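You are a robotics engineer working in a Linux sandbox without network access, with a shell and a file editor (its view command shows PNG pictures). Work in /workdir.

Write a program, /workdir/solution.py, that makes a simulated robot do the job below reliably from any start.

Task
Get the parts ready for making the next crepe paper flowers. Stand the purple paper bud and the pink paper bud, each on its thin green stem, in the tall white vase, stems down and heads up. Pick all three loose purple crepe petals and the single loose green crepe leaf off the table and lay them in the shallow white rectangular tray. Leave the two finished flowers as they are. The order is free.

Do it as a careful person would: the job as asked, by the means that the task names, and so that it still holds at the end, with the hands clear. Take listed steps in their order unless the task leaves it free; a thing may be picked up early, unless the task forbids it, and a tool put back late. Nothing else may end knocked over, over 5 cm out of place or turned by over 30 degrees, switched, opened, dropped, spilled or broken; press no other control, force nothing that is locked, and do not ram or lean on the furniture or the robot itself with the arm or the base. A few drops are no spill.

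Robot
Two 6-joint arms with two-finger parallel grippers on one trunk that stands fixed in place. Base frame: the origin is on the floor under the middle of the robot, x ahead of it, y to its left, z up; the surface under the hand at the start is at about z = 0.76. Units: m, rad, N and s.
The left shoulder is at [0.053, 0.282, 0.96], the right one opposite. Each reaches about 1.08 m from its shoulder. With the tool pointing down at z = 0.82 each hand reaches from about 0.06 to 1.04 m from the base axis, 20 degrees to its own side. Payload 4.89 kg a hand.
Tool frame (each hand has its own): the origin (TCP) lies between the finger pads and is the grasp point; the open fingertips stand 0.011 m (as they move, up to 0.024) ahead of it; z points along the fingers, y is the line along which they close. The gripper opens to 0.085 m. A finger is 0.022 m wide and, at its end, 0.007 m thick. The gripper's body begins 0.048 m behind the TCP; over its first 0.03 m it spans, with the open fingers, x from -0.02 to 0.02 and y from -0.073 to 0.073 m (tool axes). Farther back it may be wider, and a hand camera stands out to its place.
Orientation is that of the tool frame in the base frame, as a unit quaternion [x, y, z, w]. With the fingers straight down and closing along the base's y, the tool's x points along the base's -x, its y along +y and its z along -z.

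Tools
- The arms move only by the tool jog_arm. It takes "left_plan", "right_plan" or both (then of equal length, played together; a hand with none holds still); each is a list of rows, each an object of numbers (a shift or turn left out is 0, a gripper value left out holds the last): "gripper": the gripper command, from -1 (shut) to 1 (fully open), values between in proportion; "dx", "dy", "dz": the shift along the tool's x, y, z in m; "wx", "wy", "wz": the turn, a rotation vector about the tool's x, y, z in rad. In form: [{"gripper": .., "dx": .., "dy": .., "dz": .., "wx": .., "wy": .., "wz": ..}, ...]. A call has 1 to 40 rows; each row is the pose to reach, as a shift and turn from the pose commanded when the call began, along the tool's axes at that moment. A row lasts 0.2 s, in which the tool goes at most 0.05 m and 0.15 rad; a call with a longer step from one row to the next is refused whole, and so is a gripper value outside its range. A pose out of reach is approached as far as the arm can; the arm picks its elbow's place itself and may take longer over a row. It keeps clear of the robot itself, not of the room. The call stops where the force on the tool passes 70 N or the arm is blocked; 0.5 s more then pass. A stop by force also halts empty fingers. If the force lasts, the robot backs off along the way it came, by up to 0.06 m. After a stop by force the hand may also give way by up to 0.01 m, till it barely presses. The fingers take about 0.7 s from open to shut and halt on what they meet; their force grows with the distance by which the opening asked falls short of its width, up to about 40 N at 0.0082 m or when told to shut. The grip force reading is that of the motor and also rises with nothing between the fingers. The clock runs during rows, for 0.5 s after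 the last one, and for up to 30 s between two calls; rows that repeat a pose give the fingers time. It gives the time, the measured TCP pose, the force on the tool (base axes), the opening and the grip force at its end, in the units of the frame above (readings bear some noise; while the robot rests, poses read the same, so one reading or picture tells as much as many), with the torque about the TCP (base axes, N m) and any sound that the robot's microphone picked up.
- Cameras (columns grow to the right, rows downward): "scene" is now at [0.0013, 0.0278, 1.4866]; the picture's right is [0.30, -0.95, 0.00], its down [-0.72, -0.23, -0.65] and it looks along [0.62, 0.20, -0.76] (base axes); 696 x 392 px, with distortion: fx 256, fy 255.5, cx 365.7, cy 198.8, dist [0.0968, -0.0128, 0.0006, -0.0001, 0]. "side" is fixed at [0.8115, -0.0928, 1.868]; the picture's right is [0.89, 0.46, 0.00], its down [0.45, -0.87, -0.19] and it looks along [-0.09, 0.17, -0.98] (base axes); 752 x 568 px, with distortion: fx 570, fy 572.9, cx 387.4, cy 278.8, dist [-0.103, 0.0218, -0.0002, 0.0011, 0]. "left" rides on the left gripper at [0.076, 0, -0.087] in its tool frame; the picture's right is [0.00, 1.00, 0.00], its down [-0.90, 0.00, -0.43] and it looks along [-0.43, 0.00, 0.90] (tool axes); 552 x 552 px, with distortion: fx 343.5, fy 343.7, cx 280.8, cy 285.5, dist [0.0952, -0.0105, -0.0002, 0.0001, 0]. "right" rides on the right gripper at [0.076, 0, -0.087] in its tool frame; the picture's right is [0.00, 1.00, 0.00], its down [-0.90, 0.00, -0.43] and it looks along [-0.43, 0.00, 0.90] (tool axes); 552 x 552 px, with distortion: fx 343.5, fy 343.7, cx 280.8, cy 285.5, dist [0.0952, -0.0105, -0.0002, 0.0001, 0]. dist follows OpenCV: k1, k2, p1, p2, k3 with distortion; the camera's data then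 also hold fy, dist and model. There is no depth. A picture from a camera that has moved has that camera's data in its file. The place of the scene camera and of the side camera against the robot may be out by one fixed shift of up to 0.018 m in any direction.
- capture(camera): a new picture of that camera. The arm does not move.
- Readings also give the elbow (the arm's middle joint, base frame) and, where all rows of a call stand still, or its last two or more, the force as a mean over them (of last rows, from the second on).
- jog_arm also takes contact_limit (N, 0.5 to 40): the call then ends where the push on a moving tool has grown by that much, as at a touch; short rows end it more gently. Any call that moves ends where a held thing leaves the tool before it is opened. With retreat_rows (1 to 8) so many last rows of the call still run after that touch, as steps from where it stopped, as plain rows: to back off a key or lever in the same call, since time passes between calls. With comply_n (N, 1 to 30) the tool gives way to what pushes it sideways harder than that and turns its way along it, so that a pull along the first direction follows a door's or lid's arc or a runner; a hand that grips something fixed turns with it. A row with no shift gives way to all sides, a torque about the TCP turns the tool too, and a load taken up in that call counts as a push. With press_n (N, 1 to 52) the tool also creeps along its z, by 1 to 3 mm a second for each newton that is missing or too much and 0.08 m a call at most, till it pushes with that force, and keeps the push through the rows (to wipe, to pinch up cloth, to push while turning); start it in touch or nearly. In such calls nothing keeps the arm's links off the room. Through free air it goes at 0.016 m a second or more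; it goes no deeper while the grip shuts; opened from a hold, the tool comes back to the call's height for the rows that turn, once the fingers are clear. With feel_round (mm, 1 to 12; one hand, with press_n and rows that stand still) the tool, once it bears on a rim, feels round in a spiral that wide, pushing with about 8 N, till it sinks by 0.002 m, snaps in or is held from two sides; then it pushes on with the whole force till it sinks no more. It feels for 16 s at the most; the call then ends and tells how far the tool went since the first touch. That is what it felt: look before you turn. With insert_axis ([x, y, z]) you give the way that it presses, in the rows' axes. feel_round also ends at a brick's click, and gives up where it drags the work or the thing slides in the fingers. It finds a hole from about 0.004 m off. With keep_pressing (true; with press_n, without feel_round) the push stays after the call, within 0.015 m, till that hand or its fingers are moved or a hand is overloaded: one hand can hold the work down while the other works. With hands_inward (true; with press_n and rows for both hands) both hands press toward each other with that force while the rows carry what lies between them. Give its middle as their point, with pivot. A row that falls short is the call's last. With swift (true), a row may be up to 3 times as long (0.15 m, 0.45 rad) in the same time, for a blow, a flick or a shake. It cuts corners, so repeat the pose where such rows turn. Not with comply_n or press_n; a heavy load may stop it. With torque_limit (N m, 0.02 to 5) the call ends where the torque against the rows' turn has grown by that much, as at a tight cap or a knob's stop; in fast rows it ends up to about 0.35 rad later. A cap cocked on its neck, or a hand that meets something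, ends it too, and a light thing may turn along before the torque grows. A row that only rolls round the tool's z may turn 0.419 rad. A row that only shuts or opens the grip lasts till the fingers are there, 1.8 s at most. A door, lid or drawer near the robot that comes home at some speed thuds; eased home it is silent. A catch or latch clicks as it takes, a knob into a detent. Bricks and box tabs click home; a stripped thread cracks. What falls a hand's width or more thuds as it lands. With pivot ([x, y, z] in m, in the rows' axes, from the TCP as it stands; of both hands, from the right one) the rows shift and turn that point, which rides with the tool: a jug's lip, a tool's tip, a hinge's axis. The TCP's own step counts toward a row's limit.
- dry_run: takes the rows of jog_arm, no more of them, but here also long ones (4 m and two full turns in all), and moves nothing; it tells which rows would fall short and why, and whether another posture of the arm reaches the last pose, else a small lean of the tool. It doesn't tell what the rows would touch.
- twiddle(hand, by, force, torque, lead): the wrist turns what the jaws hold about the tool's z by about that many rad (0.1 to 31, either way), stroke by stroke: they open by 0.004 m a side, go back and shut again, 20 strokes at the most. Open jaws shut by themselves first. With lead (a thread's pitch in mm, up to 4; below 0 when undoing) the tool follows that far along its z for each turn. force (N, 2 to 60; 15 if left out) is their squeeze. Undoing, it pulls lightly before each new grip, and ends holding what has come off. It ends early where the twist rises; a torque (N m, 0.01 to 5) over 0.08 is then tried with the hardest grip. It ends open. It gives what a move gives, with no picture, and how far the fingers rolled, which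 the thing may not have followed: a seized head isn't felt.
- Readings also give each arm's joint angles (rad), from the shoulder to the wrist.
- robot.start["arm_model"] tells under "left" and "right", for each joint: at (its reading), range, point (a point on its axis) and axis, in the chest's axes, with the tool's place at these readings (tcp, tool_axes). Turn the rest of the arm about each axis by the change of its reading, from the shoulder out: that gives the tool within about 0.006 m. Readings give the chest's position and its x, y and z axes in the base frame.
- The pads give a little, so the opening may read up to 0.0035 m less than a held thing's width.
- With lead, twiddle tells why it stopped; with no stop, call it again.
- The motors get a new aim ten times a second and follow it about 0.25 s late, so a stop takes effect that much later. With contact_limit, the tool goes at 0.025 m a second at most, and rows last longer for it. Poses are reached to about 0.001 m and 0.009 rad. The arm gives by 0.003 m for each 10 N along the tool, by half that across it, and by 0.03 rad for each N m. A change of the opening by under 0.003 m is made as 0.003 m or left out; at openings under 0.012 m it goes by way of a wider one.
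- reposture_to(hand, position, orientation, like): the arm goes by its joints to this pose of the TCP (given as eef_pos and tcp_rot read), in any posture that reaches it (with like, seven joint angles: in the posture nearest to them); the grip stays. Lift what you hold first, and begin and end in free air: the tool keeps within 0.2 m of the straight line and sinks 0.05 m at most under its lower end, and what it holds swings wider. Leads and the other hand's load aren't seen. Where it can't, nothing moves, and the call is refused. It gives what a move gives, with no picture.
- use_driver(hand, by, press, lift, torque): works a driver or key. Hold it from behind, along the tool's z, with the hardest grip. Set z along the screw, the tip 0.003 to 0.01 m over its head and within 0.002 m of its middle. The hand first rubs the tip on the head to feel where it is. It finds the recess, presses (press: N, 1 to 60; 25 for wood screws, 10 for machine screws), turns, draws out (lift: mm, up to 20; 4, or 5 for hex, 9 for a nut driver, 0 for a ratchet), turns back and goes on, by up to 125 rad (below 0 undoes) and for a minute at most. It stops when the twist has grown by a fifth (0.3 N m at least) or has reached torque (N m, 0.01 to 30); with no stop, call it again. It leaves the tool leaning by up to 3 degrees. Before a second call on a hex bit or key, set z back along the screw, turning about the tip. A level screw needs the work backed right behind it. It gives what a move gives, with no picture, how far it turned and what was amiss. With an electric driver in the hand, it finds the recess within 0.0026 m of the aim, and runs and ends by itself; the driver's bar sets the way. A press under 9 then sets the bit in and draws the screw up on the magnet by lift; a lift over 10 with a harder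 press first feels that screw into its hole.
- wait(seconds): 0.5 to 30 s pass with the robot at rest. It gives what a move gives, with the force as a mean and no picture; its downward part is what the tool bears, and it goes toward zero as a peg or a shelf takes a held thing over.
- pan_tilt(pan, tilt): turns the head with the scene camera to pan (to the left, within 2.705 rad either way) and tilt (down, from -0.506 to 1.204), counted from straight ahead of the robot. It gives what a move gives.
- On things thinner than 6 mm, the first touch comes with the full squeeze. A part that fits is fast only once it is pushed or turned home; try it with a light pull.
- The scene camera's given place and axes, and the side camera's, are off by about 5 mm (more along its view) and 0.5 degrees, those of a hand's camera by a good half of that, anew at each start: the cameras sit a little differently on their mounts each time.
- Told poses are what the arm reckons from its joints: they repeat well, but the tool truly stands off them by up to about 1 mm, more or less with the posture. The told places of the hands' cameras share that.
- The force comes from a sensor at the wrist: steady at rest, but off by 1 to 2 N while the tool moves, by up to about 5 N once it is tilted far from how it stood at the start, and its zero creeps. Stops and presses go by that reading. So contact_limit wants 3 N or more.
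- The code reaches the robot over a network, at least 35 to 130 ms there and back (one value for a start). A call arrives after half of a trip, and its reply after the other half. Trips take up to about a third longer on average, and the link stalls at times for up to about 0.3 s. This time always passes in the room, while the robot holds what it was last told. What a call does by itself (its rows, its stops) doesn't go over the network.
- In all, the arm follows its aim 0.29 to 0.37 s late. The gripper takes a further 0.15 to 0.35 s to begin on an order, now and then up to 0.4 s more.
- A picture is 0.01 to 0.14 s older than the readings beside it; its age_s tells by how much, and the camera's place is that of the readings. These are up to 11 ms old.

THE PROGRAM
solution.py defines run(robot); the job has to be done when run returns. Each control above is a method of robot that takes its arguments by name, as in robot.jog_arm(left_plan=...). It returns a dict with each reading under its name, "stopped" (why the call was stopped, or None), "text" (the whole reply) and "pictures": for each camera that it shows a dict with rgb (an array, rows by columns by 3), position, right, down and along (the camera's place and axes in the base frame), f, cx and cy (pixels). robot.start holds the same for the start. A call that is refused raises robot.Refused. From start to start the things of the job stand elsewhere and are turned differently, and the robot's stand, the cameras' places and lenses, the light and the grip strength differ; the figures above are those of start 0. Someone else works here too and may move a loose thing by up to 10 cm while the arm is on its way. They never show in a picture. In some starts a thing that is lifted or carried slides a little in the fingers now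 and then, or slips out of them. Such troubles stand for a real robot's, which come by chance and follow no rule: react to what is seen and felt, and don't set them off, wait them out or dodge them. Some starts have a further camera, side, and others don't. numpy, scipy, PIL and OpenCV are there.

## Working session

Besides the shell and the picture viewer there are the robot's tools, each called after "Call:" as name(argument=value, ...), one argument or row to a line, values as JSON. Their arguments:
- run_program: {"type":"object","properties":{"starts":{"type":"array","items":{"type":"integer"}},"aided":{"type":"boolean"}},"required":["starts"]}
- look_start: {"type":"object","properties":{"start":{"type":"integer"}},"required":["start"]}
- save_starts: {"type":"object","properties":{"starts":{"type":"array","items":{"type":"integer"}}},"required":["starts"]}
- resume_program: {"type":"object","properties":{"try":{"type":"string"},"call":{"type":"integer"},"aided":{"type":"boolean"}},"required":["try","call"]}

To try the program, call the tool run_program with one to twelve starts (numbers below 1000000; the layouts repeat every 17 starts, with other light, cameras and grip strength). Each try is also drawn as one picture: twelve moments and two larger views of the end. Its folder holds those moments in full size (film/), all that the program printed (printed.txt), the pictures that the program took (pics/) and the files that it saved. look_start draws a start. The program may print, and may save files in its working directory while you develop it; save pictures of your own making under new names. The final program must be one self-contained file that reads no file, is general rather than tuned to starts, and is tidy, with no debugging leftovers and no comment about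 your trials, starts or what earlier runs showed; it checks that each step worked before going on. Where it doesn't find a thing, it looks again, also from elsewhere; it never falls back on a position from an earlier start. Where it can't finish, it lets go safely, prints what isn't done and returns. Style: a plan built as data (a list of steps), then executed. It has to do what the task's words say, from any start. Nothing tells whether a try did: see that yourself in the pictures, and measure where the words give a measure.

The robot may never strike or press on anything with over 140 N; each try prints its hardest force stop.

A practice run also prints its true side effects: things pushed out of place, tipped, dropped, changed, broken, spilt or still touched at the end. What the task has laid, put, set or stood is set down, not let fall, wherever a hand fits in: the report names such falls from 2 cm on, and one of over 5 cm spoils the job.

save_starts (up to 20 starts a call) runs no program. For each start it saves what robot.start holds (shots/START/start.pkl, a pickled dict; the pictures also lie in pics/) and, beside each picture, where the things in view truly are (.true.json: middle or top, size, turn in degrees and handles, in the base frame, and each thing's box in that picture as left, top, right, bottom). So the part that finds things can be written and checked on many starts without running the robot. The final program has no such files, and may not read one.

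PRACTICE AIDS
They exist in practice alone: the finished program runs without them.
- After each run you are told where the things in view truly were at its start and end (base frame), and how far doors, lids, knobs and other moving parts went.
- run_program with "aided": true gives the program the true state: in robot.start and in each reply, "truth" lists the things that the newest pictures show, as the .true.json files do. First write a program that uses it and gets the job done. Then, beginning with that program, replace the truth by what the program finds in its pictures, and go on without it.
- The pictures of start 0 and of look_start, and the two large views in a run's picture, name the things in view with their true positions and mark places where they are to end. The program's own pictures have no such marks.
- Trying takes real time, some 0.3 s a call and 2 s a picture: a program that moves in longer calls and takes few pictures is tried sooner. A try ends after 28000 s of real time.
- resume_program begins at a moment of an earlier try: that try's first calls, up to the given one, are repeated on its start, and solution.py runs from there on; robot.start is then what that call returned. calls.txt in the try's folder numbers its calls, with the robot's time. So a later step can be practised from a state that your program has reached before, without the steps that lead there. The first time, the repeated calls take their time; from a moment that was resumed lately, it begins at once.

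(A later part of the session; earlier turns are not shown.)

```bash
cd /workdir && cat build.sh && cat src/a_head.py src/b_see.py
```

```text
#!/bin/bash
cd /workdir
cat src/a_head.py src/b_see.py src/c_move.py src/d_job.py > dev/sol.py
if [ "$1" = final ]; then cp dev/sol.py solution.py; else cat dev/sol.py dev/log.py $1 > solution.py; fi
"""Lay the loose crepe petals and the leaf in the tray, and stand both paper buds in the vase.

Paper pieces are taken by their edges and only arched, so that they spring flat again. A piece
that lies too near to something else is first slid clear under the fingertips. A bud is picked
up by its stem, passed to the other hand, which holds it just below the head, and lowered into
the vase. Everything is found with the two hand cameras, and looked at again just before use.

Units are m and rad, in the robot's base frame. A pose is a 4 x 4 matrix.
"""
from collections import Counter, namedtuple
from itertools import product

import cv2
import numpy as np
from scipy.ndimage import map_coordinates
from scipy.spatial.distance import cdist
from scipy.spatial.transform import Rotation

Step = namedtuple("Step", "action thing")

PREPARATION = [
    Step("true_up_camera", "left"),
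    Step("true_up_camera", "right"),
]
PLAN = [
    Step("lay_in_tray", "leaf"),
    Step("lay_in_tray", "petal"),
    Step("lay_in_tray", "petal"),
    Step("lay_in_tray", "petal"),
    Step("stand_in_vase", "purple bud"),
    Step("stand_in_vase", "pink bud"),
]
TRIES_PER_STEP, ROUNDS, LOOKS = 4, 3, 5

# The table and the things on it. Heights count from the table top.
TABLE = 0.76
FLAT_HEIGHT, CLUTTER_HEIGHT = 0.022, 0.075
SHELF_FRONT, SHELF_BOTTOM = 0.92, 1.32
VASE_HEIGHTS = np.array([0.0, 0.02, 0.06, 0.10, 0.12, 0.14, 0.16, 0.175, 0.19])
VASE_RADII = np.array([0.035, 0.039, 0.043, 0.047, 0.0465, 0.041, 0.034, 0.030, 0.031])
VASE_MOUTH, VASE_FLOOR, VASE_HEIGHT = 0.026, 0.007, 0.19
TRAY_HALF = np.array([0.085, 0.0625])
TRAY_FLOOR, TRAY_HEIGHT = 0.004, 0.022
STEM_LENGTH, HEAD_MIDDLE, BUD_LENGTH = 0.19, 0.2155, 0.247
STEM_RADIUS, HEAD_RADIUS = 0.0022, 0.0125
MOVED_AT_MOST = 0.12

# A paper piece: its colour and size, how far ahead of the grasp point its ridge lies when held, and
# its places in the tray: the shifts along the tray, and the turns against the tray that fit there.
Paper = namedtuple("Paper", "colour length width area ridge shifts turns")
PAPERS = {
    "petal": Paper("purple", 0.088, 0.047, 0.0027, 0.005, (-0.034, 0.034, 0.0), (1.57, 1.3, 1.84, 1.0, 2.14)),
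    "leaf": Paper("green", 0.160, 0.038, 0.0040, 0.02, (0.0,), (0.56, -0.56)),
}
# Squeezed to this part of its width, a piece arches and is held, but does not crease.
ARCH = 0.52
BUDS = {"purple bud": "purple", "pink bud": "pink"}

# The hands.
HANDS = ("left", "right")
OTHER = {"left": "right", "right": "left"}
SIDE = {"left": 1, "right": -1}
WIDE, AROUND_STEM, OFF_STEM, FINGERS_TOGETHER = 0.085, 0.018, 0.013, 0.014
FINGER_REACH, FINGER_HALF, FINGER_THICKNESS = 0.024, 0.011, 0.007
CAMERA_IN_TOOL = np.array([0.076, 0.0, -0.087])
APPROACH, HOVER = 0.105, 0.038
LIGHT_TOUCH = 3

# The spots on the table that the hands look at to find things, the last ones only if need be.
SURVEY = [("left", 0.50, 0.2), ("right", 0.50, -0.3), ("left", 0.85, 0.15), ("right", 0.85, -0.3)]
SEARCH = [("left", 0.72, -0.05), ("left", 0.95, -0.05), ("left", 0.70, 0.42),
          ("right", 0.42, -0.05), ("right", 0.92, -0.1), ("right", 0.65, -0.55)]

UP = np.array([0.0, 0.0, 1.0])


class Failed(Exception):
    """A step did not work; the message tells what was seen or felt."""


class Missing(Failed):
    """A thing was not found, though the whole table was searched."""


# ---------------------------------------------------------------- geometry

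def norm(v):
    return np.linalg.norm(v, axis=-1)


def unit(v):
    v = np.asarray(v, float)
    return v / np.maximum(norm(v), 1e-9)[..., None]


def dot(a, b):
    return np.sum(a * b, axis=-1)


def level(v):
    """The horizontal part of a vector."""
    return v * np.array([1.0, 1.0, 0.0])


def span(v):
    """The horizontal length of a vector."""
    return norm(level(v))


def angle_between(a, b):
    return np.arccos(np.clip(dot(a, b), -1, 1))


def heading(angle):
    return np.stack([np.cos(angle), np.sin(angle), np.zeros_like(angle)], axis=-1)


def bearing(v):
    return np.arctan2(v[..., 1], v[..., 0])


def compass(count):
    """So many bearings, evenly all round."""
    return np.arange(count) * 2 * np.pi / count


def at_height(point, z):
    return level(point) + z * UP


def turned(v, axis, angle):
    return Rotation.from_rotvec(unit(axis) * angle).apply(v)


def either_way(*values):
    """The values with both signs, in the order given."""
    return [sign * v for v in values for sign in ((1, -1) if v else (1,))]


def grid(*axes):
    return np.stack(np.meshgrid(*axes, indexing="ij"), axis=-1).reshape(-1, len(axes))


def steps(reach, step):
    count = int(round(reach / step))
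    return np.arange(-count, count + 1) * step


def pose(point, x, z):
    """The pose at a point with this z axis and its x axis as near as can be to the given one."""
    point, x, z = np.broadcast_arrays(point, x, unit(z))
    x = unit(x - z * dot(x, z)[..., None])
    matrix = np.zeros(z.shape[:-1] + (4, 4))
    matrix[..., :3, :] = np.stack([x, np.cross(z, x), z, point], axis=-1)
    matrix[..., 3, 3] = 1.0
    return matrix


def origin(matrix):
    return matrix[..., :3, 3]


def shifted(matrix, shift):
    moved = matrix.copy()
    moved[..., :3, 3] += shift
    return moved


def backed_off(matrix, distance):
    """A tool pose, drawn back along the fingers."""
    return shifted(matrix, -distance * matrix[..., :3, 2])


def placed(matrix, points):
    """Points given in the frame of a pose (or of many), in the base frame."""
    return points @ np.swapaxes(matrix[..., :3, :3], -1, -2) + origin(matrix)[..., None, :]


def between(start, goal, pace, via=(), long_way=False):
    """Poses that lead from one pose to another, in steps that fit the rows of a move."""
    corners = np.array([origin(start), *via, origin(goal)])
    lengths = np.concatenate([[0.0], np.cumsum(norm(np.diff(corners, axis=0)))])
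    change = start[:3, :3].T @ goal[:3, :3]
    swing = unit(np.cross(UP, change[:, 2])) * angle_between(UP, change[:, 2])
    roll = bearing(Rotation.from_rotvec(-swing).apply(change[:, 0]))
    roll -= long_way * np.sign(roll) * 2 * np.pi
    count = int(max(lengths[-1] / pace, np.hypot(norm(swing), roll) / 0.13)) + 1
    parts = np.arange(1, count + 1) / count
    turns = Rotation.from_rotvec(np.outer(parts, swing)) * Rotation.from_rotvec(np.outer(parts * roll, UP))
    axes = start[:3, :3] @ turns.as_matrix()
    points = np.stack([np.interp(parts * lengths[-1], lengths, c) for c in corners.T], axis=-1)
    return pose(points, axes[..., 0], axes[..., 2])


def balls(points, radius):
    """Points with a radius added as their fourth number."""
    return np.concatenate([points, np.broadcast_to(radius, points.shape[:-1])[..., None]], axis=-1)


def balls_in(matrix, spheres):
    """Balls given in the frame of a pose (or of many), in the base frame."""
    return balls(placed(matrix, spheres[:, :3]), spheres[:, 3])


def apart(spheres, others):
    """How far each ball stays from the nearest of the others."""
    gaps = (cdist(spheres[..., :3].reshape(-1, 3), others[:, :3]) - others[:, 3]).min(axis=1)
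    return gaps.reshape(spheres.shape[:-1]) - spheres[..., 3]


def past_corner(aside, above):
    """The distance from an upright body, given how far a point is beside it and above it."""
    return np.where(np.minimum(aside, above) > 0, np.hypot(aside, above), np.maximum(aside, above))


def cheapest(costs, room, need):
    """The index of the cheapest choice that has the room it needs; spare room counts as a gain."""
    costs = np.where(room >= need, costs - 60 * np.minimum(room, need + 0.012), np.inf)
    return int(np.argmin(costs)) if np.isfinite(costs).any() else None


def finger_reach(opening):
    """How far the fingertips stand ahead of the grasp point."""
    return FINGER_REACH - 0.013 * (opening / WIDE) ** 3


# ---------------------------------------------------------------- seeing

Tray = namedtuple("Tray", "middle yaw")
Piece = namedtuple("Piece", "middle axis length width outline")
Bud = namedtuple("Bud", "end axis")


def on_bud(bud, along):
    """The point of a bud that lies so far from the free end of its stem."""
    return bud.end + np.multiply.outer(along, bud.axis)


def bud_in(matrix, bud):
    """A bud given in the frame of a pose, in the base frame."""
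    return Bud(placed(matrix, bud.end)[0], matrix[:3, :3] @ bud.axis)


class Picture:
    """A picture of a hand camera, sorted by colour, with the camera's geometry."""

    def __init__(self, data, opening, in_the_way):
        self.eye = np.array(data["position"], float)
        self.axes = np.array([data["right"], data["down"], data["along"]], float)
        self.focal = np.array([data["f"], data.get("fy", data["f"])], float)
        self.centre = np.array([data["cx"], data["cy"]], float)
        self.dist = np.array(data.get("dist", np.zeros(5)), float)
        rgb = cv2.GaussianBlur(np.asarray(data["rgb"], np.float32) / 255, (0, 0), 0.7)
        hue, saturation, value = cv2.split(cv2.cvtColor(rgb, cv2.COLOR_RGB2HSV))
        chroma = saturation * value
        self.masks = {
            "purple": (hue > 255) & (hue < 314) & ((saturation < 0.7) | (hue < 297)) & (chroma > 0.2),
            "pink": (hue > 322) & (saturation > 0.5) & (chroma > 0.25),
            "green": (hue > 62) & (hue < 135) & (saturation > 0.3) & (chroma > 0.13),
            "white": (saturation < 0.25) & (value > 0.62),
            "coloured": (saturation > 0.36) & (value > 0.2) & ((hue < 150) | (hue > 250)),
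        }
        self.grey = rgb.min(axis=2)
        self.neutral = ((saturation < 0.3) & (value > 0.3)).astype(np.float32)
        self.seen = ~self._own_hand(opening)
        self.clear = self.seen & ~self.behind(in_the_way)

    def _own_hand(self, opening):
        """The pixels that the camera's own gripper covers."""
        half, tip = opening / 2, finger_reach(opening)
        pad = grid([-0.012, 0.012], [half - 0.001, half + 0.009], [tip + 0.002, tip - 0.04])
        link = np.vstack([grid([-0.018, 0.018], [half - 0.001, half + 0.027], [tip - 0.036]),
                          grid([-0.02, 0.02], [min(half, 0.03) - 0.001, 0.075], [-0.052])])
        palm = grid([-0.02, 0.02], [0.0, 0.075], [-0.052])
        tool_to_camera = np.array([[0, 1, 0], [-0.903, 0, -0.43], [-0.43, 0, 0.903]])
        mask = np.zeros(self.grey.shape, np.uint8)
        for part, side in product((pad, link, palm), (1, -1)):
            local = (part * [1, side, 1] - CAMERA_IN_TOOL) @ tool_to_camera.T
            corners = local[:, :2] / local[:, 2:] * self.focal + self.centre
            cv2.fillConvexPoly(mask, cv2.convexHull(corners.astype(np.int32)), 1)
        return cv2.dilate(mask, np.ones((15, 15), np.uint8)) > 0

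    def project(self, points):
        """The pixels of points (far outside the picture if out of view), and their depths."""
        local = (points - self.eye) @ self.axes.T
        depth = local[..., 2]
        xy = local[..., :2] / np.maximum(depth, 1e-3)[..., None]
        r2 = np.minimum(dot(xy, xy), 2.5)[..., None]
        return xy * (1 + self.dist[0] * r2 + self.dist[1] * r2 ** 2) * self.focal + self.centre, depth

    def lift(self, pixels, point, normal=UP):
        """Where the rays of pixels meet the plane through a point."""
        bent = (np.asarray(pixels, float) - self.centre) / self.focal
        xy = bent
        for _ in range(6):
            r2 = dot(xy, xy)[..., None]
            xy = bent / (1 + self.dist[0] * r2 + self.dist[1] * r2 ** 2)
        rays = xy @ self.axes[:2] + self.axes[2]
        return self.eye + rays * (((point - self.eye) @ normal) / (rays @ normal))[..., None]

    def sample(self, image, points):
        """The values of an image at the places of points; 0 outside the picture."""
        pixels, _ = self.project(points)
        return map_coordinates(np.asarray(image, np.float32), [pixels[..., 1], pixels[..., 0]], order=1)

    def outlines(self, mask):
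        contours, _ = cv2.findContours(mask.astype(np.uint8), cv2.RETR_EXTERNAL, cv2.CHAIN_APPROX_NONE)
        return [c[:, 0].astype(float) for c in contours if len(c) >= 12]

    def behind(self, spheres):
        """The pixels that balls cover."""
        mask = np.zeros(self.grey.shape, np.uint8)
        for pixel, depth, radius in zip(*self.project(spheres[:, :3]), spheres[:, 3]):
            if depth > 1.2 * radius:
                size = 1.2 * radius / depth * self.focal[0] + 2
                cv2.circle(mask, (int(pixel[0]), int(pixel[1])), int(size), 1, -1)
        return mask > 0

    def covered_by(self, loops, grow=0):
        """The pixels inside the hull of each set of points."""
        mask = np.zeros(self.grey.shape, np.uint8)
        for loop in loops:
            pixels, depth = self.project(loop)
            if depth.min() > 0.02:
                cv2.fillConvexPoly(mask, cv2.convexHull(np.rint(pixels).astype(np.int32)), 1)
        return cv2.dilate(mask, np.ones((2 * grow + 1,) * 2, np.uint8)) > 0


def shape_of(outline, normal=UP):
    """Area, centroid and long axis of a closed outline that lies in a plane."""
    first = unit(np.cross(normal, np.eye(3)[np.argmin(np.abs(normal))]))
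    basis = np.array([first, np.cross(normal, first)])
    m = cv2.moments(((outline - outline[0]) @ basis.T * 1000).astype(np.float32))
    area = max(m["m00"], 1e-6)
    angle = 0.5 * np.arctan2(2 * m["mu11"], m["mu20"] - m["mu02"])
    centroid = outline[0] + np.array([m["m10"], m["m01"]]) @ basis / area / 1000
    return area * 1e-6, centroid, np.array([np.cos(angle), np.sin(angle)]) @ basis


def find_pieces(picture, kind):
    """The loose petals or leaves that a picture shows whole."""
    paper, found = PAPERS[kind], []
    for pixels in picture.outlines(picture.masks[paper.colour] & picture.seen):
        outline = picture.lift(pixels, (TABLE + 0.002) * UP)
        area, centroid, axis = shape_of(outline)
        along, across = (outline - centroid) @ axis, (outline - centroid) @ np.cross(UP, axis)
        length, width = np.ptp(along), np.ptp(across)
        if not (0.85 < length / paper.length < 1.15 and 0.4 < width / paper.width < 1.3
                and 0.4 < area / paper.area < 1.3 and area > 0.5 * length * width):
            continue
        halo = outline + 0.006 * unit(outline - centroid)
        if picture.sample(picture.seen, halo).min() < 0.5 or picture.sample(picture.masks["pink"], halo).mean() > 0.2:
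            continue
        middle = at_height(centroid + axis * (along.max() + along.min()) / 2, TABLE)
        found.append(Piece(middle, axis, length, width, outline))
    return found


def find_buds(picture, kind, point, normal):
    """The buds of this kind in a plane, the clearest first: a head of its colour on a green line."""
    green = cv2.GaussianBlur(picture.masks["green"].astype(np.float32), (0, 0), 1.0)
    stem = np.linspace(0.03, HEAD_MIDDLE - 0.005, 40)
    angles, offsets = grid(np.add.outer([0, np.pi], steps(0.5, 0.006)).ravel(), steps(0.004, 0.001)).T
    found = []
    for pixels in picture.outlines(picture.masks[BUDS[kind]] & picture.seen):
        outline = picture.lift(pixels, point, normal)
        area, head, long_axis = shape_of(outline, normal)
        if not (0.0005 < area < 0.0019 and 0.04 < np.ptp(outline @ long_axis) < 0.075 and picture.project(head)[1] > 0):
            continue
        down = np.outer(np.cos(angles), long_axis) + np.outer(np.sin(angles), np.cross(normal, long_axis))
        aside = np.cross(normal, down)[:, None]
        lines = head + offsets[:, None, None] * aside + stem[:, None] * down[:, None]
        flanks = picture.sample(green, lines + 0.008 * aside) + picture.sample(green, lines - 0.008 * aside)
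        shown = np.maximum(picture.sample(picture.seen, lines).sum(axis=1), 0.5 * len(stem))
        scores = (picture.sample(green, lines) - 0.6 * flanks).sum(axis=1) / shown
        k = np.argmax(scores)
        if scores[k] > 0.4:
            found.append((scores[k], Bud(head + offsets[k] * aside[k, 0] + HEAD_MIDDLE * down[k], -down[k])))
    return [bud for _, bud in sorted(found, key=lambda pair: -pair[0])]


def find_lying_buds(picture, kind):
    """The buds of this kind that rest on the table, on the head and on the end of the stem."""
    found = []
    for bud in find_buds(picture, kind, (TABLE + 0.009) * UP, UP):
        end, head = picture.project(on_bud(bud, [0.0, HEAD_MIDDLE]))[0]
        end, head = picture.lift(end, (TABLE + STEM_RADIUS) * UP), picture.lift(head, (TABLE + 0.011) * UP)
        found.append(Bud(head - HEAD_MIDDLE * unit(head - end), unit(head - end)))
    return found


def find_loose(picture, kind):
    return find_pieces(picture, kind) if kind in PAPERS else find_lying_buds(picture, kind)


def outline_of(thing):
    """Points round a piece, or along a bud."""
    return thing.outline if isinstance(thing, Piece) else on_bud(thing, np.linspace(0, BUD_LENGTH, 9))


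def middle_of(thing):
    return thing.middle if isinstance(thing, Piece) else on_bud(thing, BUD_LENGTH / 2)


def find_held_piece(picture, kind, tool):
    """How far along the tool's x the middle of the piece between the fingers lies; None if none is there."""
    paper = PAPERS[kind]
    along = steps(0.12, 0.002)
    strip = placed(tool, grid(along, steps(0.009, 0.003), [paper.ridge]))
    covered = picture.sample(picture.masks[paper.colour], strip).reshape(len(along), -1).max(axis=1) > 0.5
    if covered[np.abs(along + 0.009) < 0.026].mean() < 0.3:
        return None
    bare = ~covered & (np.abs(along) > 0.025)
    front, back = along[bare & (along > 0)].min(initial=0.12), along[bare & (along < 0)].max(initial=-0.12)
    return np.median([front - paper.length / 2, back + paper.length / 2, 0.0])


def find_head(pictures, kind, vase):
    """Where the head of a bud stands over the vase's mouth, counted from its foot; two pictures must agree."""
    places = grid(steps(0.045, 0.003), steps(0.045, 0.003), VASE_FLOOR + HEAD_MIDDLE + steps(0.009, 0.003))
    points = vase + places[:, None] + np.outer(steps(0.012, 0.006), UP)
    cover = np.sort([p.sample(p.masks[BUDS[kind]], points).mean(axis=1) for p in pictures], axis=0)[-2]
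    return places[cover > 0.9 * cover.max()].mean(axis=0) if cover.max() > 0.55 else None


def vase_rings(middle, count=24):
    """Circles round the vase at the heights of its profile."""
    ring = heading(np.linspace(0, 2 * np.pi, count, endpoint=False))
    return middle + VASE_HEIGHTS[:, None, None] * UP + VASE_RADII[:, None, None] * ring


def vase_edge(picture, places):
    """Points on the vase with outward directions, and which of them lie on its outline."""
    points = vase_rings(np.zeros(3)).reshape(-1, 3) + at_height(places, TABLE)[:, None]
    outward = unit(level(vase_rings(np.zeros(3)).reshape(-1, 3)))
    rays = points - picture.eye
    on_outline = np.ones(points.shape[:2], bool)
    for height, radius in zip(VASE_HEIGHTS, VASE_RADII):
        crossing = picture.eye + rays * ((TABLE + height - picture.eye[2]) / rays[..., 2])[..., None]
        on_outline &= span(crossing - places[:, None]) > radius - 0.0008
    return points, outward, on_outline


def tray_rim(tray, inset=0.0):
    """Points along the tray's rim, and their outward directions."""
    sides = np.linspace(-0.8, 0.8, 12)
    local = np.vstack([grid([-1, 1], sides), grid(sides, [-1, 1])])
    outward = np.where(np.abs(local) == 1, local, 0.0)
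    basis = np.stack([heading(tray.yaw), heading(tray.yaw + np.pi / 2)], axis=-2)
    middle = at_height(tray.middle, TABLE + TRAY_HEIGHT)[..., None, :]
    return middle + (local * TRAY_HALF - inset * outward) @ basis, outward @ basis


def tray_edge(picture, places):
    points, outward = tray_rim(Tray(places, places[:, 2]))
    return points, outward, np.ones(points.shape[:2], bool)


def edge_match(pictures, edge, places, band):
    """How well white meets dark along a thing's outline at each place, and how much of it shows."""
    total, shown = np.zeros(len(places)), np.zeros(len(places))
    for picture in pictures:
        points, outward, on_outline = edge(picture, places)
        inner, outer = points - band * outward, points + band * outward
        weight = on_outline * picture.sample(picture.clear, outer) / on_outline.sum(axis=1, keepdims=True)
        step = picture.sample(picture.grey, inner) - picture.sample(picture.grey, outer)
        total += (weight * np.tanh(step / 0.15) * picture.sample(picture.neutral, inner)).sum(axis=1)
        shown += weight.sum(axis=1)
    return total / (shown + 0.15), shown


def fit_edge(pictures, edge, places, turn_step):
    """The best of the places (x, y, yaw) for a white thing, refined; None if none fits."""
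    if not len(places):
        return None
    scores, _ = edge_match(pictures, edge, places, 0.007)
    best, best_score = None, 0.45
    for _ in range(3):
        place = places[np.argmax(scores)]
        scores[span(places - place) < 0.04] = -1
        for step, band in ((0.003, 0.004), (0.001, 0.0025)):
            turns = steps(3, 1) * step * turn_step if turn_step else [0.0]
            near = place + grid(steps(3 * step, step), steps(3 * step, step), turns)
            fine, _ = edge_match(pictures, edge, near, band)
            place = near[np.argmax(fine)]
        if fine.max() > best_score:
            best, best_score = place, fine.max()
    return best


def where_shown(pictures, places, offsets, mask_of):
    """The places at which a mask holds at these offsets, in most of the pictures that show them."""
    points = at_height(places, TABLE)[:, None] + offsets
    hits = sum(p.sample(mask_of(p) & p.clear, points).sum(axis=1) for p in pictures)
    shown = sum(p.sample(p.clear, points).sum(axis=1) for p in pictures)
    return places[(shown > 0.15 * len(offsets)) & (hits > 0.6 * shown)]


def search_area(near):
    """Places a centimetre apart: round a point, or all over the reachable part of the table."""
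    if near is None:
        return grid(np.arange(0.25, 1.12, 0.01), np.arange(-0.75, 0.65, 0.01), [0.0])
    return level(near) + grid(steps(MOVED_AT_MOST, 0.01), steps(MOVED_AT_MOST, 0.01), [0.0])


def find_vase(pictures, near=None):
    """The middle of the vase's foot."""
    body = vase_rings(np.zeros(3), 6)[[1, 3, 5]].reshape(-1, 3) * [0.85, 0.85, 1]
    places = where_shown(pictures, search_area(near), body, lambda p: (p.neutral > 0) & (p.grey > 0.42))
    place = fit_edge(pictures, vase_edge, places, 0)
    return None if place is None else at_height(place, TABLE)


def find_tray(pictures, near=None):
    floor = grid(steps(0.04, 0.02), steps(0.04, 0.02), [TRAY_HEIGHT])
    places = where_shown(pictures, search_area(near), floor,
                         lambda p: p.masks["white"] | p.masks["purple"] | p.masks["green"])
    places = where_shown(pictures, places, floor * [1.2, 1.2, 1],
                         lambda p: cv2.dilate(p.masks["white"].astype(np.uint8), np.ones((41, 41))) > 0)
    turned_places = (places[:, None] + np.outer(np.arange(0, np.pi, np.pi / 20), UP)).reshape(-1, 3)
    place = fit_edge(pictures, tray_edge, turned_places, 10)
    return None if place is None else Tray(at_height(place, TABLE), place[2])



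def in_tray(tray, points, inset=0.0):
    """Which points lie within the tray's rim."""
    local = (points - tray.middle) @ heading(tray.yaw + np.array([0, np.pi / 2])).T
    return np.all(np.abs(local) < TRAY_HALF - inset, axis=-1)


class Clutter:
    """What a picture from above shows round a thing: flat things, and bulky ones such as the flowers."""

    def __init__(self, picture, tray, own_outline=None):
        self.picture = picture
        things = picture.masks["coloured"] | picture.masks["white"]
        if own_outline is not None:
            things &= ~picture.covered_by([own_outline], 3)
        flat = picture.covered_by([tray_rim(tray, -0.012)[0]] + [p.outline for p in find_pieces(picture, "leaf")], 3)
        flat |= picture.masks["purple"]
        bulky = cv2.morphologyEx((things & ~flat).astype(np.uint8), cv2.MORPH_OPEN, np.ones((13, 13), np.uint8))
        bulky = (cv2.dilate(bulky, np.ones((25, 25), np.uint8)) > 0) & things & ~flat
        self.layers = [(cv2.distanceTransform((~mask).astype(np.uint8), cv2.DIST_L2, 5), height)
                       for mask, height in ((things, FLAT_HEIGHT), (bulky, CLUTTER_HEIGHT))]

    def room(self, spheres):
        """How far each ball stays from these things."""
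        centres, gaps = spheres[..., :3], []
        pixels, depth = self.picture.project(centres)
        for distances, height in self.layers:
            aside = map_coordinates(distances, [pixels[..., 1], pixels[..., 0]], order=1, mode="nearest")
            gaps.append(past_corner(aside * depth / self.picture.focal[0], centres[..., 2] - TABLE - height))
        return np.min(gaps, axis=0) - spheres[..., 3]


class Scene:
    """What is known of the table: the vase, the buds in it, the tray and the loose things."""

    def __init__(self):
        self.vase = self.tray = None
        self.heads, self.loose = {}, {}

    def read(self, pictures):
        """Find everything anew. What more pictures show comes first."""
        self.vase, self.tray = find_vase(pictures), find_tray(pictures)
        for kind in (*PAPERS, *BUDS):
            sightings = [thing for picture in pictures for thing in find_loose(picture, kind)]
            middles = np.array([middle_of(thing) for thing in sightings]).reshape(-1, 3)
            same = cdist(middles, middles) < 0.03
            self.loose[kind] = [sightings[k] for k in np.argsort(-same.sum(axis=1), kind="stable")
                                if not same[k, :k].any() and not self.is_laid(sightings[k])]

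    def is_laid(self, thing):
        return isinstance(thing, Piece) and self.tray is not None and in_tray(self.tray, thing.outline).mean() > 0.9

    def follow_vase(self, picture):
        """Keep track of the vase, if a picture shows most of it."""
        found = None if self.vase is None else find_vase([picture], self.vase)
        if found is not None and edge_match([picture], vase_edge, found[None], 0.004)[1][0] > 0.6:
            self.vase = found

    def room(self, spheres, slack=0.0):
        """How far each ball stays from the shelf, the vase and its buds. Slack allows for a vase that was moved."""
        centres = spheres[..., :3]
        gaps = [np.maximum(SHELF_FRONT - centres[..., 0], SHELF_BOTTOM - centres[..., 2])]
        height = centres[..., 2] - TABLE
        above = height - (VASE_FLOOR + BUD_LENGTH if slack and self.heads else VASE_HEIGHT)
        if self.vase is None:
            gaps.append(above)
        else:
            aside = span(centres - self.vase) - np.interp(height, VASE_HEIGHTS, VASE_RADII) - slack
            gaps.append(past_corner(aside, above))
            gaps += [norm(centres - self.vase - head) - 0.025 for head in self.heads.values()]
        return np.min(gaps, axis=0) - spheres[..., 3]
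```

```bash
cd /workdir && cat src/c_move.py
```

```text
# ---------------------------------------------------------------- moving

# What a hand holds, and how: for a bud, the bud in the tool frame; for a piece, its shift along x.
Load = namedtuple("Load", "kind grip")


def hand_balls(opening):
    """Balls that cover a gripper and its camera, in the tool frame."""
    half, tip = opening / 2, finger_reach(opening)
    pad = balls(grid([-0.006, 0.006], [half + 0.003], tip - np.array([0.006, 0.016, 0.026])), 0.006)
    links = [[0, half + 0.012, tip - 0.044, 0.016], [0, half / 2 + 0.031, -0.044, 0.018],
             [0, half / 4 + 0.043, -0.067, 0.021], [0, 0.015, -0.068, 0.022]]
    body = [[0, 0, -0.095, 0.034], [-0.036, 0, -0.097, 0.027], [0.045, 0, -0.1, 0.025], [0.078, 0, -0.095, 0.028]]
    shaft = balls(grid([0.0], [0.0], [-0.125, -0.155, -0.19]), 0.042)
    finger = np.vstack([pad, links])
    return np.vstack([finger, finger * [1, -1, 1, 1], body, shaft])


def load_balls(load):
    """Balls that cover what a hand holds, in the tool frame."""
    if load is None:
        return np.zeros((0, 4))
    if load.kind in PAPERS:
        along = load.grip + np.linspace(-0.42, 0.42, 7) * PAPERS[load.kind].length
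        return balls(grid(along, [0.0], [FINGER_REACH - 0.004]), 0.017)
    return np.vstack([balls(on_bud(load.grip, np.arange(0, STEM_LENGTH, 0.015)), STEM_RADIUS),
                      balls(on_bud(load.grip, HEAD_MIDDLE + steps(0.018, 0.018)), HEAD_RADIUS)])


class Arm:
    """The links of one arm, elbow up, with their lengths taken from the robot's own model."""

    def __init__(self, model, chest):
        points, normal = np.array(model["point"]) + chest, np.array(model["axis"][1])
        pointing = np.array(model["tool_axes"][2])
        self.base = at_height(points[0], points[1, 2])
        self.offsets = (points - self.base) @ normal
        flat = points - np.outer(self.offsets, normal)
        self.upper, self.fore = norm(flat[3] - flat[1]), norm(flat[4] - flat[3])
        self.wrist = (points[6] - points[5]) @ unit(np.cross(pointing, normal))
        self.tool = (np.array(model["tcp"]) + chest - points[5]) @ pointing

    def links(self, poses):
        """Balls that cover the forearm and wrist at tool poses, and which poses are well within reach."""
        pointing = poses[:, :3, 2]
        hub = origin(poses) - self.tool * pointing
        out = span(hub - self.base)
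        swing = bearing(hub - self.base) - np.arcsin(np.clip(self.offsets[5] / out, -1, 1))
        ahead, normal = heading(swing), heading(swing + np.pi / 2)
        link = unit(np.cross(pointing, normal))
        wrist = hub - self.wrist * link
        far, high = dot(wrist - self.base, ahead), wrist[:, 2] - self.base[2]
        cosine = (far ** 2 + high ** 2 - self.upper ** 2 - self.fore ** 2) / (2 * self.upper * self.fore)
        bend = np.arccos(np.clip(cosine, -1, 1))
        lean = np.arctan2(far, high) - np.arctan2(self.fore * np.sin(bend), self.upper + self.fore * np.cos(bend))
        droop = np.arctan2(dot(link, ahead), link[:, 2])
        reached = ((bend > 0.28) & (bend < 2.6) & (droop > -0.3) & (droop < 2.15) & (out > 0.27)
                   & (lean + bend + np.pi / 2 - droop < 4.45) & (np.abs(dot(pointing, normal)) < 0.9)
                   & (dot(poses[:, :3, 0], link) < 0.982))
        elbow = self.base + self.upper * (np.sin(lean)[:, None] * ahead + np.cos(lean)[:, None] * UP)
        fore_end = wrist + (self.offsets[4] - self.offsets[5]) * normal
        forearm = [elbow + part * (fore_end - elbow) for part in np.linspace(0, 1, 6)]
        return balls(np.stack([hub, wrist, (wrist + fore_end) / 2, *forearm], axis=1), 0.062), reached


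class Rig:
    """The two arms with their cameras: moves that are checked before and after."""

    def __init__(self, robot, scene):
        self.robot, self.scene, self.reading = robot, scene, robot.start
        chest = np.array(robot.start["chest position"])
        self.arms = {hand: Arm(robot.start["arm_model"][hand], chest) for hand in HANDS}
        self.loads = dict.fromkeys(HANDS)
        self.camera_errors = {hand: np.zeros(3) for hand in HANDS}

    def pose(self, hand):
        axes = Rotation.from_quat(self.reading[hand + "_tcp_rot"]).as_matrix()
        return pose(np.array(self.reading[hand + "_eef_pos"]), axes[:, 0], axes[:, 2])

    def is_at(self, hand, goal):
        off = np.abs(self.pose(hand) - goal)
        return origin(off).max() < 0.004 and off.max() < 0.02

    def opening(self, hand):
        return self.reading[hand + "_finger_gap"]

    def body(self, hand, poses, opening=None):
        """Balls that cover an arm, its hand and its load at each pose, and which poses are within reach."""
        opening = self.opening(hand) if opening is None else opening
        local = np.vstack([hand_balls(opening), load_balls(self.loads[hand])])
        links, reached = self.arms[hand].links(poses)
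        return np.concatenate([balls_in(poses, local), links], axis=1), reached

    def body_now(self, hand):
        return self.body(hand, self.pose(hand)[None])[0][0]

    def room(self, hand, poses, opening=None, clutter=None, slack=0.0, alone=False):
        """How far an arm stays from everything else at each pose; -1 where it is out of reach."""
        spheres, reached = self.body(hand, poses, opening)
        gaps = self.scene.room(spheres, slack)
        if slack:
            gaps[spheres[..., 2] - spheres[..., 3] < TABLE + CLUTTER_HEIGHT] = -1
        if clutter is not None:
            gaps = np.minimum(gaps, clutter.room(spheres))
        if not alone:
            gaps = np.minimum(gaps, apart(spheres, self.body_now(OTHER[hand])))
        return np.where(reached, gaps.min(axis=1), -1)

    def room_to_approach(self, hand, poses, opening=None, clutter=None):
        """The least room on the way to each pose, along the fingers."""
        return np.min([self.room(hand, backed_off(poses, part * APPROACH), opening, clutter, alone=True)
                       for part in (0, 0.3, 0.6, 1)], axis=0)

    def twist(self, hand, poses):
        """How far each pose has the camera turned from the side of the arm's own base."""
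        return angle_between(poses[:, :3, 0], unit(level(self.arms[hand].base - origin(poses))))

    def see(self, hand):
        tool, load = self.pose(hand), load_balls(self.loads[hand])
        data = dict(self.robot.capture(camera=hand)["pictures"][hand])
        data["position"] = data["position"] + tool[:3, :3] @ self.camera_errors[hand]
        in_the_way = np.vstack([self.body_now(OTHER[hand]), balls_in(tool, load)])
        return Picture(data, self.opening(hand), in_the_way)

    def jog(self, hand, rows, **options):
        self.reading = self.robot.jog_arm(**{hand + "_plan": rows}, **options)
        return self.reading["stopped"]

    def follow(self, hand, poses, opening=None, **options):
        """Lead a hand through poses. Returns why the robot stopped early, if it did."""
        jaws = {} if opening is None else {"gripper": 2 * opening / WIDE - 1}
        for first in range(0, len(poses), 22):
            local = np.linalg.inv(self.pose(hand)) @ poses[first:first + 22]
            numbers = np.hstack([origin(local), Rotation.from_matrix(local[:, :3, :3]).as_rotvec()])
            rows = [dict(zip(("dx", "dy", "dz", "wx", "wy", "wz"), row), **jaws) for row in numbers.tolist()]
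            if self.jog(hand, rows, **options):
                return self.reading["stopped"]
        return None

    def pass_through(self, hand, poses, opening=None, **options):
        stopped = self.follow(hand, poses, opening, **options)
        if stopped or norm(origin(self.pose(hand)) - origin(poses[-1])) > 0.012:
            raise Failed(f"the {hand} hand did not get to its place ({stopped or 'it fell short'})")

    def move(self, hand, goal, opening=None, pace=0.025, **options):
        """Go straight to a pose."""
        self.pass_through(hand, between(self.pose(hand), goal, pace), opening, **options)

    def feel(self, hand, goal):
        """Go slowly toward a pose, up to a light touch. Returns how far is left to go."""
        self.follow(hand, between(self.pose(hand), goal, 0.0045), contact_limit=LIGHT_TOUCH)
        return norm(origin(self.pose(hand)) - origin(goal))

    def set_jaws(self, hand, opening, stages=1, **options):
        widths = np.linspace(min(self.opening(hand), WIDE), opening, stages + 1)[1:]
        self.jog(hand, [{"gripper": 2 * width / WIDE - 1} for width in widths.tolist()], **options)

    def way_out(self, hand, start, height, opening):
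        """A pose in free air, at least so high, that a short straight move from a pose leads to."""
        rise = max(height - start[2, 3], 0.0) * UP
        aside = np.vstack([np.zeros(3)] + [far * heading(compass(8)) for far in (0.06, 0.12, 0.18)])
        ends = shifted(np.repeat(start[None], len(aside), axis=0), rise + aside)
        need = min(self.room(hand, start[None], opening)[0], 0.02) - 0.004
        for end in ends[self.room(hand, ends, opening, slack=0.1) > 0.02]:
            if self.room(hand, between(start, end, 0.02), opening).min() >= need:
                return end
        return None

    def routes(self, hand, goal, opening):
        """Ways to a pose that may be free, each as three legs: out, across and in."""
        start, pace = self.pose(hand), 0.035 if self.loads[hand] else 0.045
        for height in TABLE + np.array([0.12, 0.24, 0.32, 0.42, 0.5]):
            first, last = (self.way_out(hand, end, height, opening) for end in (start, goal))
            if first is None or last is None:
                continue
            halfway = (origin(first) + origin(last)) / 2
            vias = [()] + [[halfway + far * way] for far in (0.1, 0.2) for way in heading(compass(6))]
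            for via, long_way in product(vias, (False, True)):
                across = between(first, last, pace, via, long_way)
                yield between(start, first, pace), across, between(last, goal, pace)

    def travel(self, hand, goal, opening=None):
        """Go to a pose by the shortest free way. A load is not carried over the vase's mouth."""
        widest = max(self.opening(hand), opening or 0.0)
        if self.is_at(hand, goal) and opening is None:
            return
        routes = sorted(self.routes(hand, goal, widest), key=lambda legs: sum(map(len, legs)))
        for legs in routes:
            across = legs[1]
            if self.room(hand, across, widest, slack=0.1).min() < 0.018:
                continue
            if self.loads[hand] and self.scene.vase is not None:
                from_vase = span(origin(across) - self.scene.vase)
                if from_vase.min() < min(0.12, from_vase[0], from_vase[-1]) - 0.01:
                    continue
            for leg in legs:
                if len(leg) > 1 or not self.is_at(hand, leg[0]):
                    self.pass_through(hand, leg, opening)
            return
        raise Failed(f"the {hand} hand has no free way")

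    def park(self, hand):
        self.travel(hand, pose([0.42, 0.5 * SIDE[hand], TABLE + 0.46], [-1.0, 0.0, 0.0], -UP))

    def look(self, hand, targets, sights, distance, rolls=(0.0,)):
        """Take a picture of points, along a line of sight that is free, within reach and near to the first."""
        middle = (targets.min(axis=0) + targets.max(axis=0)) / 2
        sights, rolls = np.repeat(sights, len(rolls), axis=0), np.tile(rolls, len(sights))
        eyes = middle - distance * sights
        poses = (pose(eyes, unit(level(self.arms[hand].base - middle)) - UP, sights)
                 @ pose(np.zeros(3), heading(rolls), 0.17 * heading(rolls) + UP))
        poses = shifted(poses, -poses[:, :3, :3] @ CAMERA_IN_TOOL)
        eyes = eyes[:, None, None]
        rays = balls(eyes + np.linspace(0.4, 0.96, 24)[:, None, None] * (targets - eyes), 0.006)
        blocked = np.minimum(self.scene.room(rays), apart(rays, self.body_now(OTHER[hand]))).min(axis=1) < 0
        costs = 5 * angle_between(sights, sights[0]) + 0.3 * np.abs(rolls) + 20 * blocked.mean(axis=1)
        opening = None if self.loads[hand] else WIDE
        k = cheapest(costs, self.room(hand, poses, opening), 0.025)
        if k is None:
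            raise Failed(f"the {hand} hand has no place to look from")
        self.travel(hand, poses[k], opening)
        return self.see(hand)

    def look_down(self, hand, targets, distance, rolls=(0.0,)):
        tilted = [np.tan(tilt) * heading(compass(8)) - UP for tilt in (0.12, 0.24, 0.36, 0.5)]
        return self.look(hand, targets, unit(np.vstack([-UP, *tilted])), distance, rolls)
```

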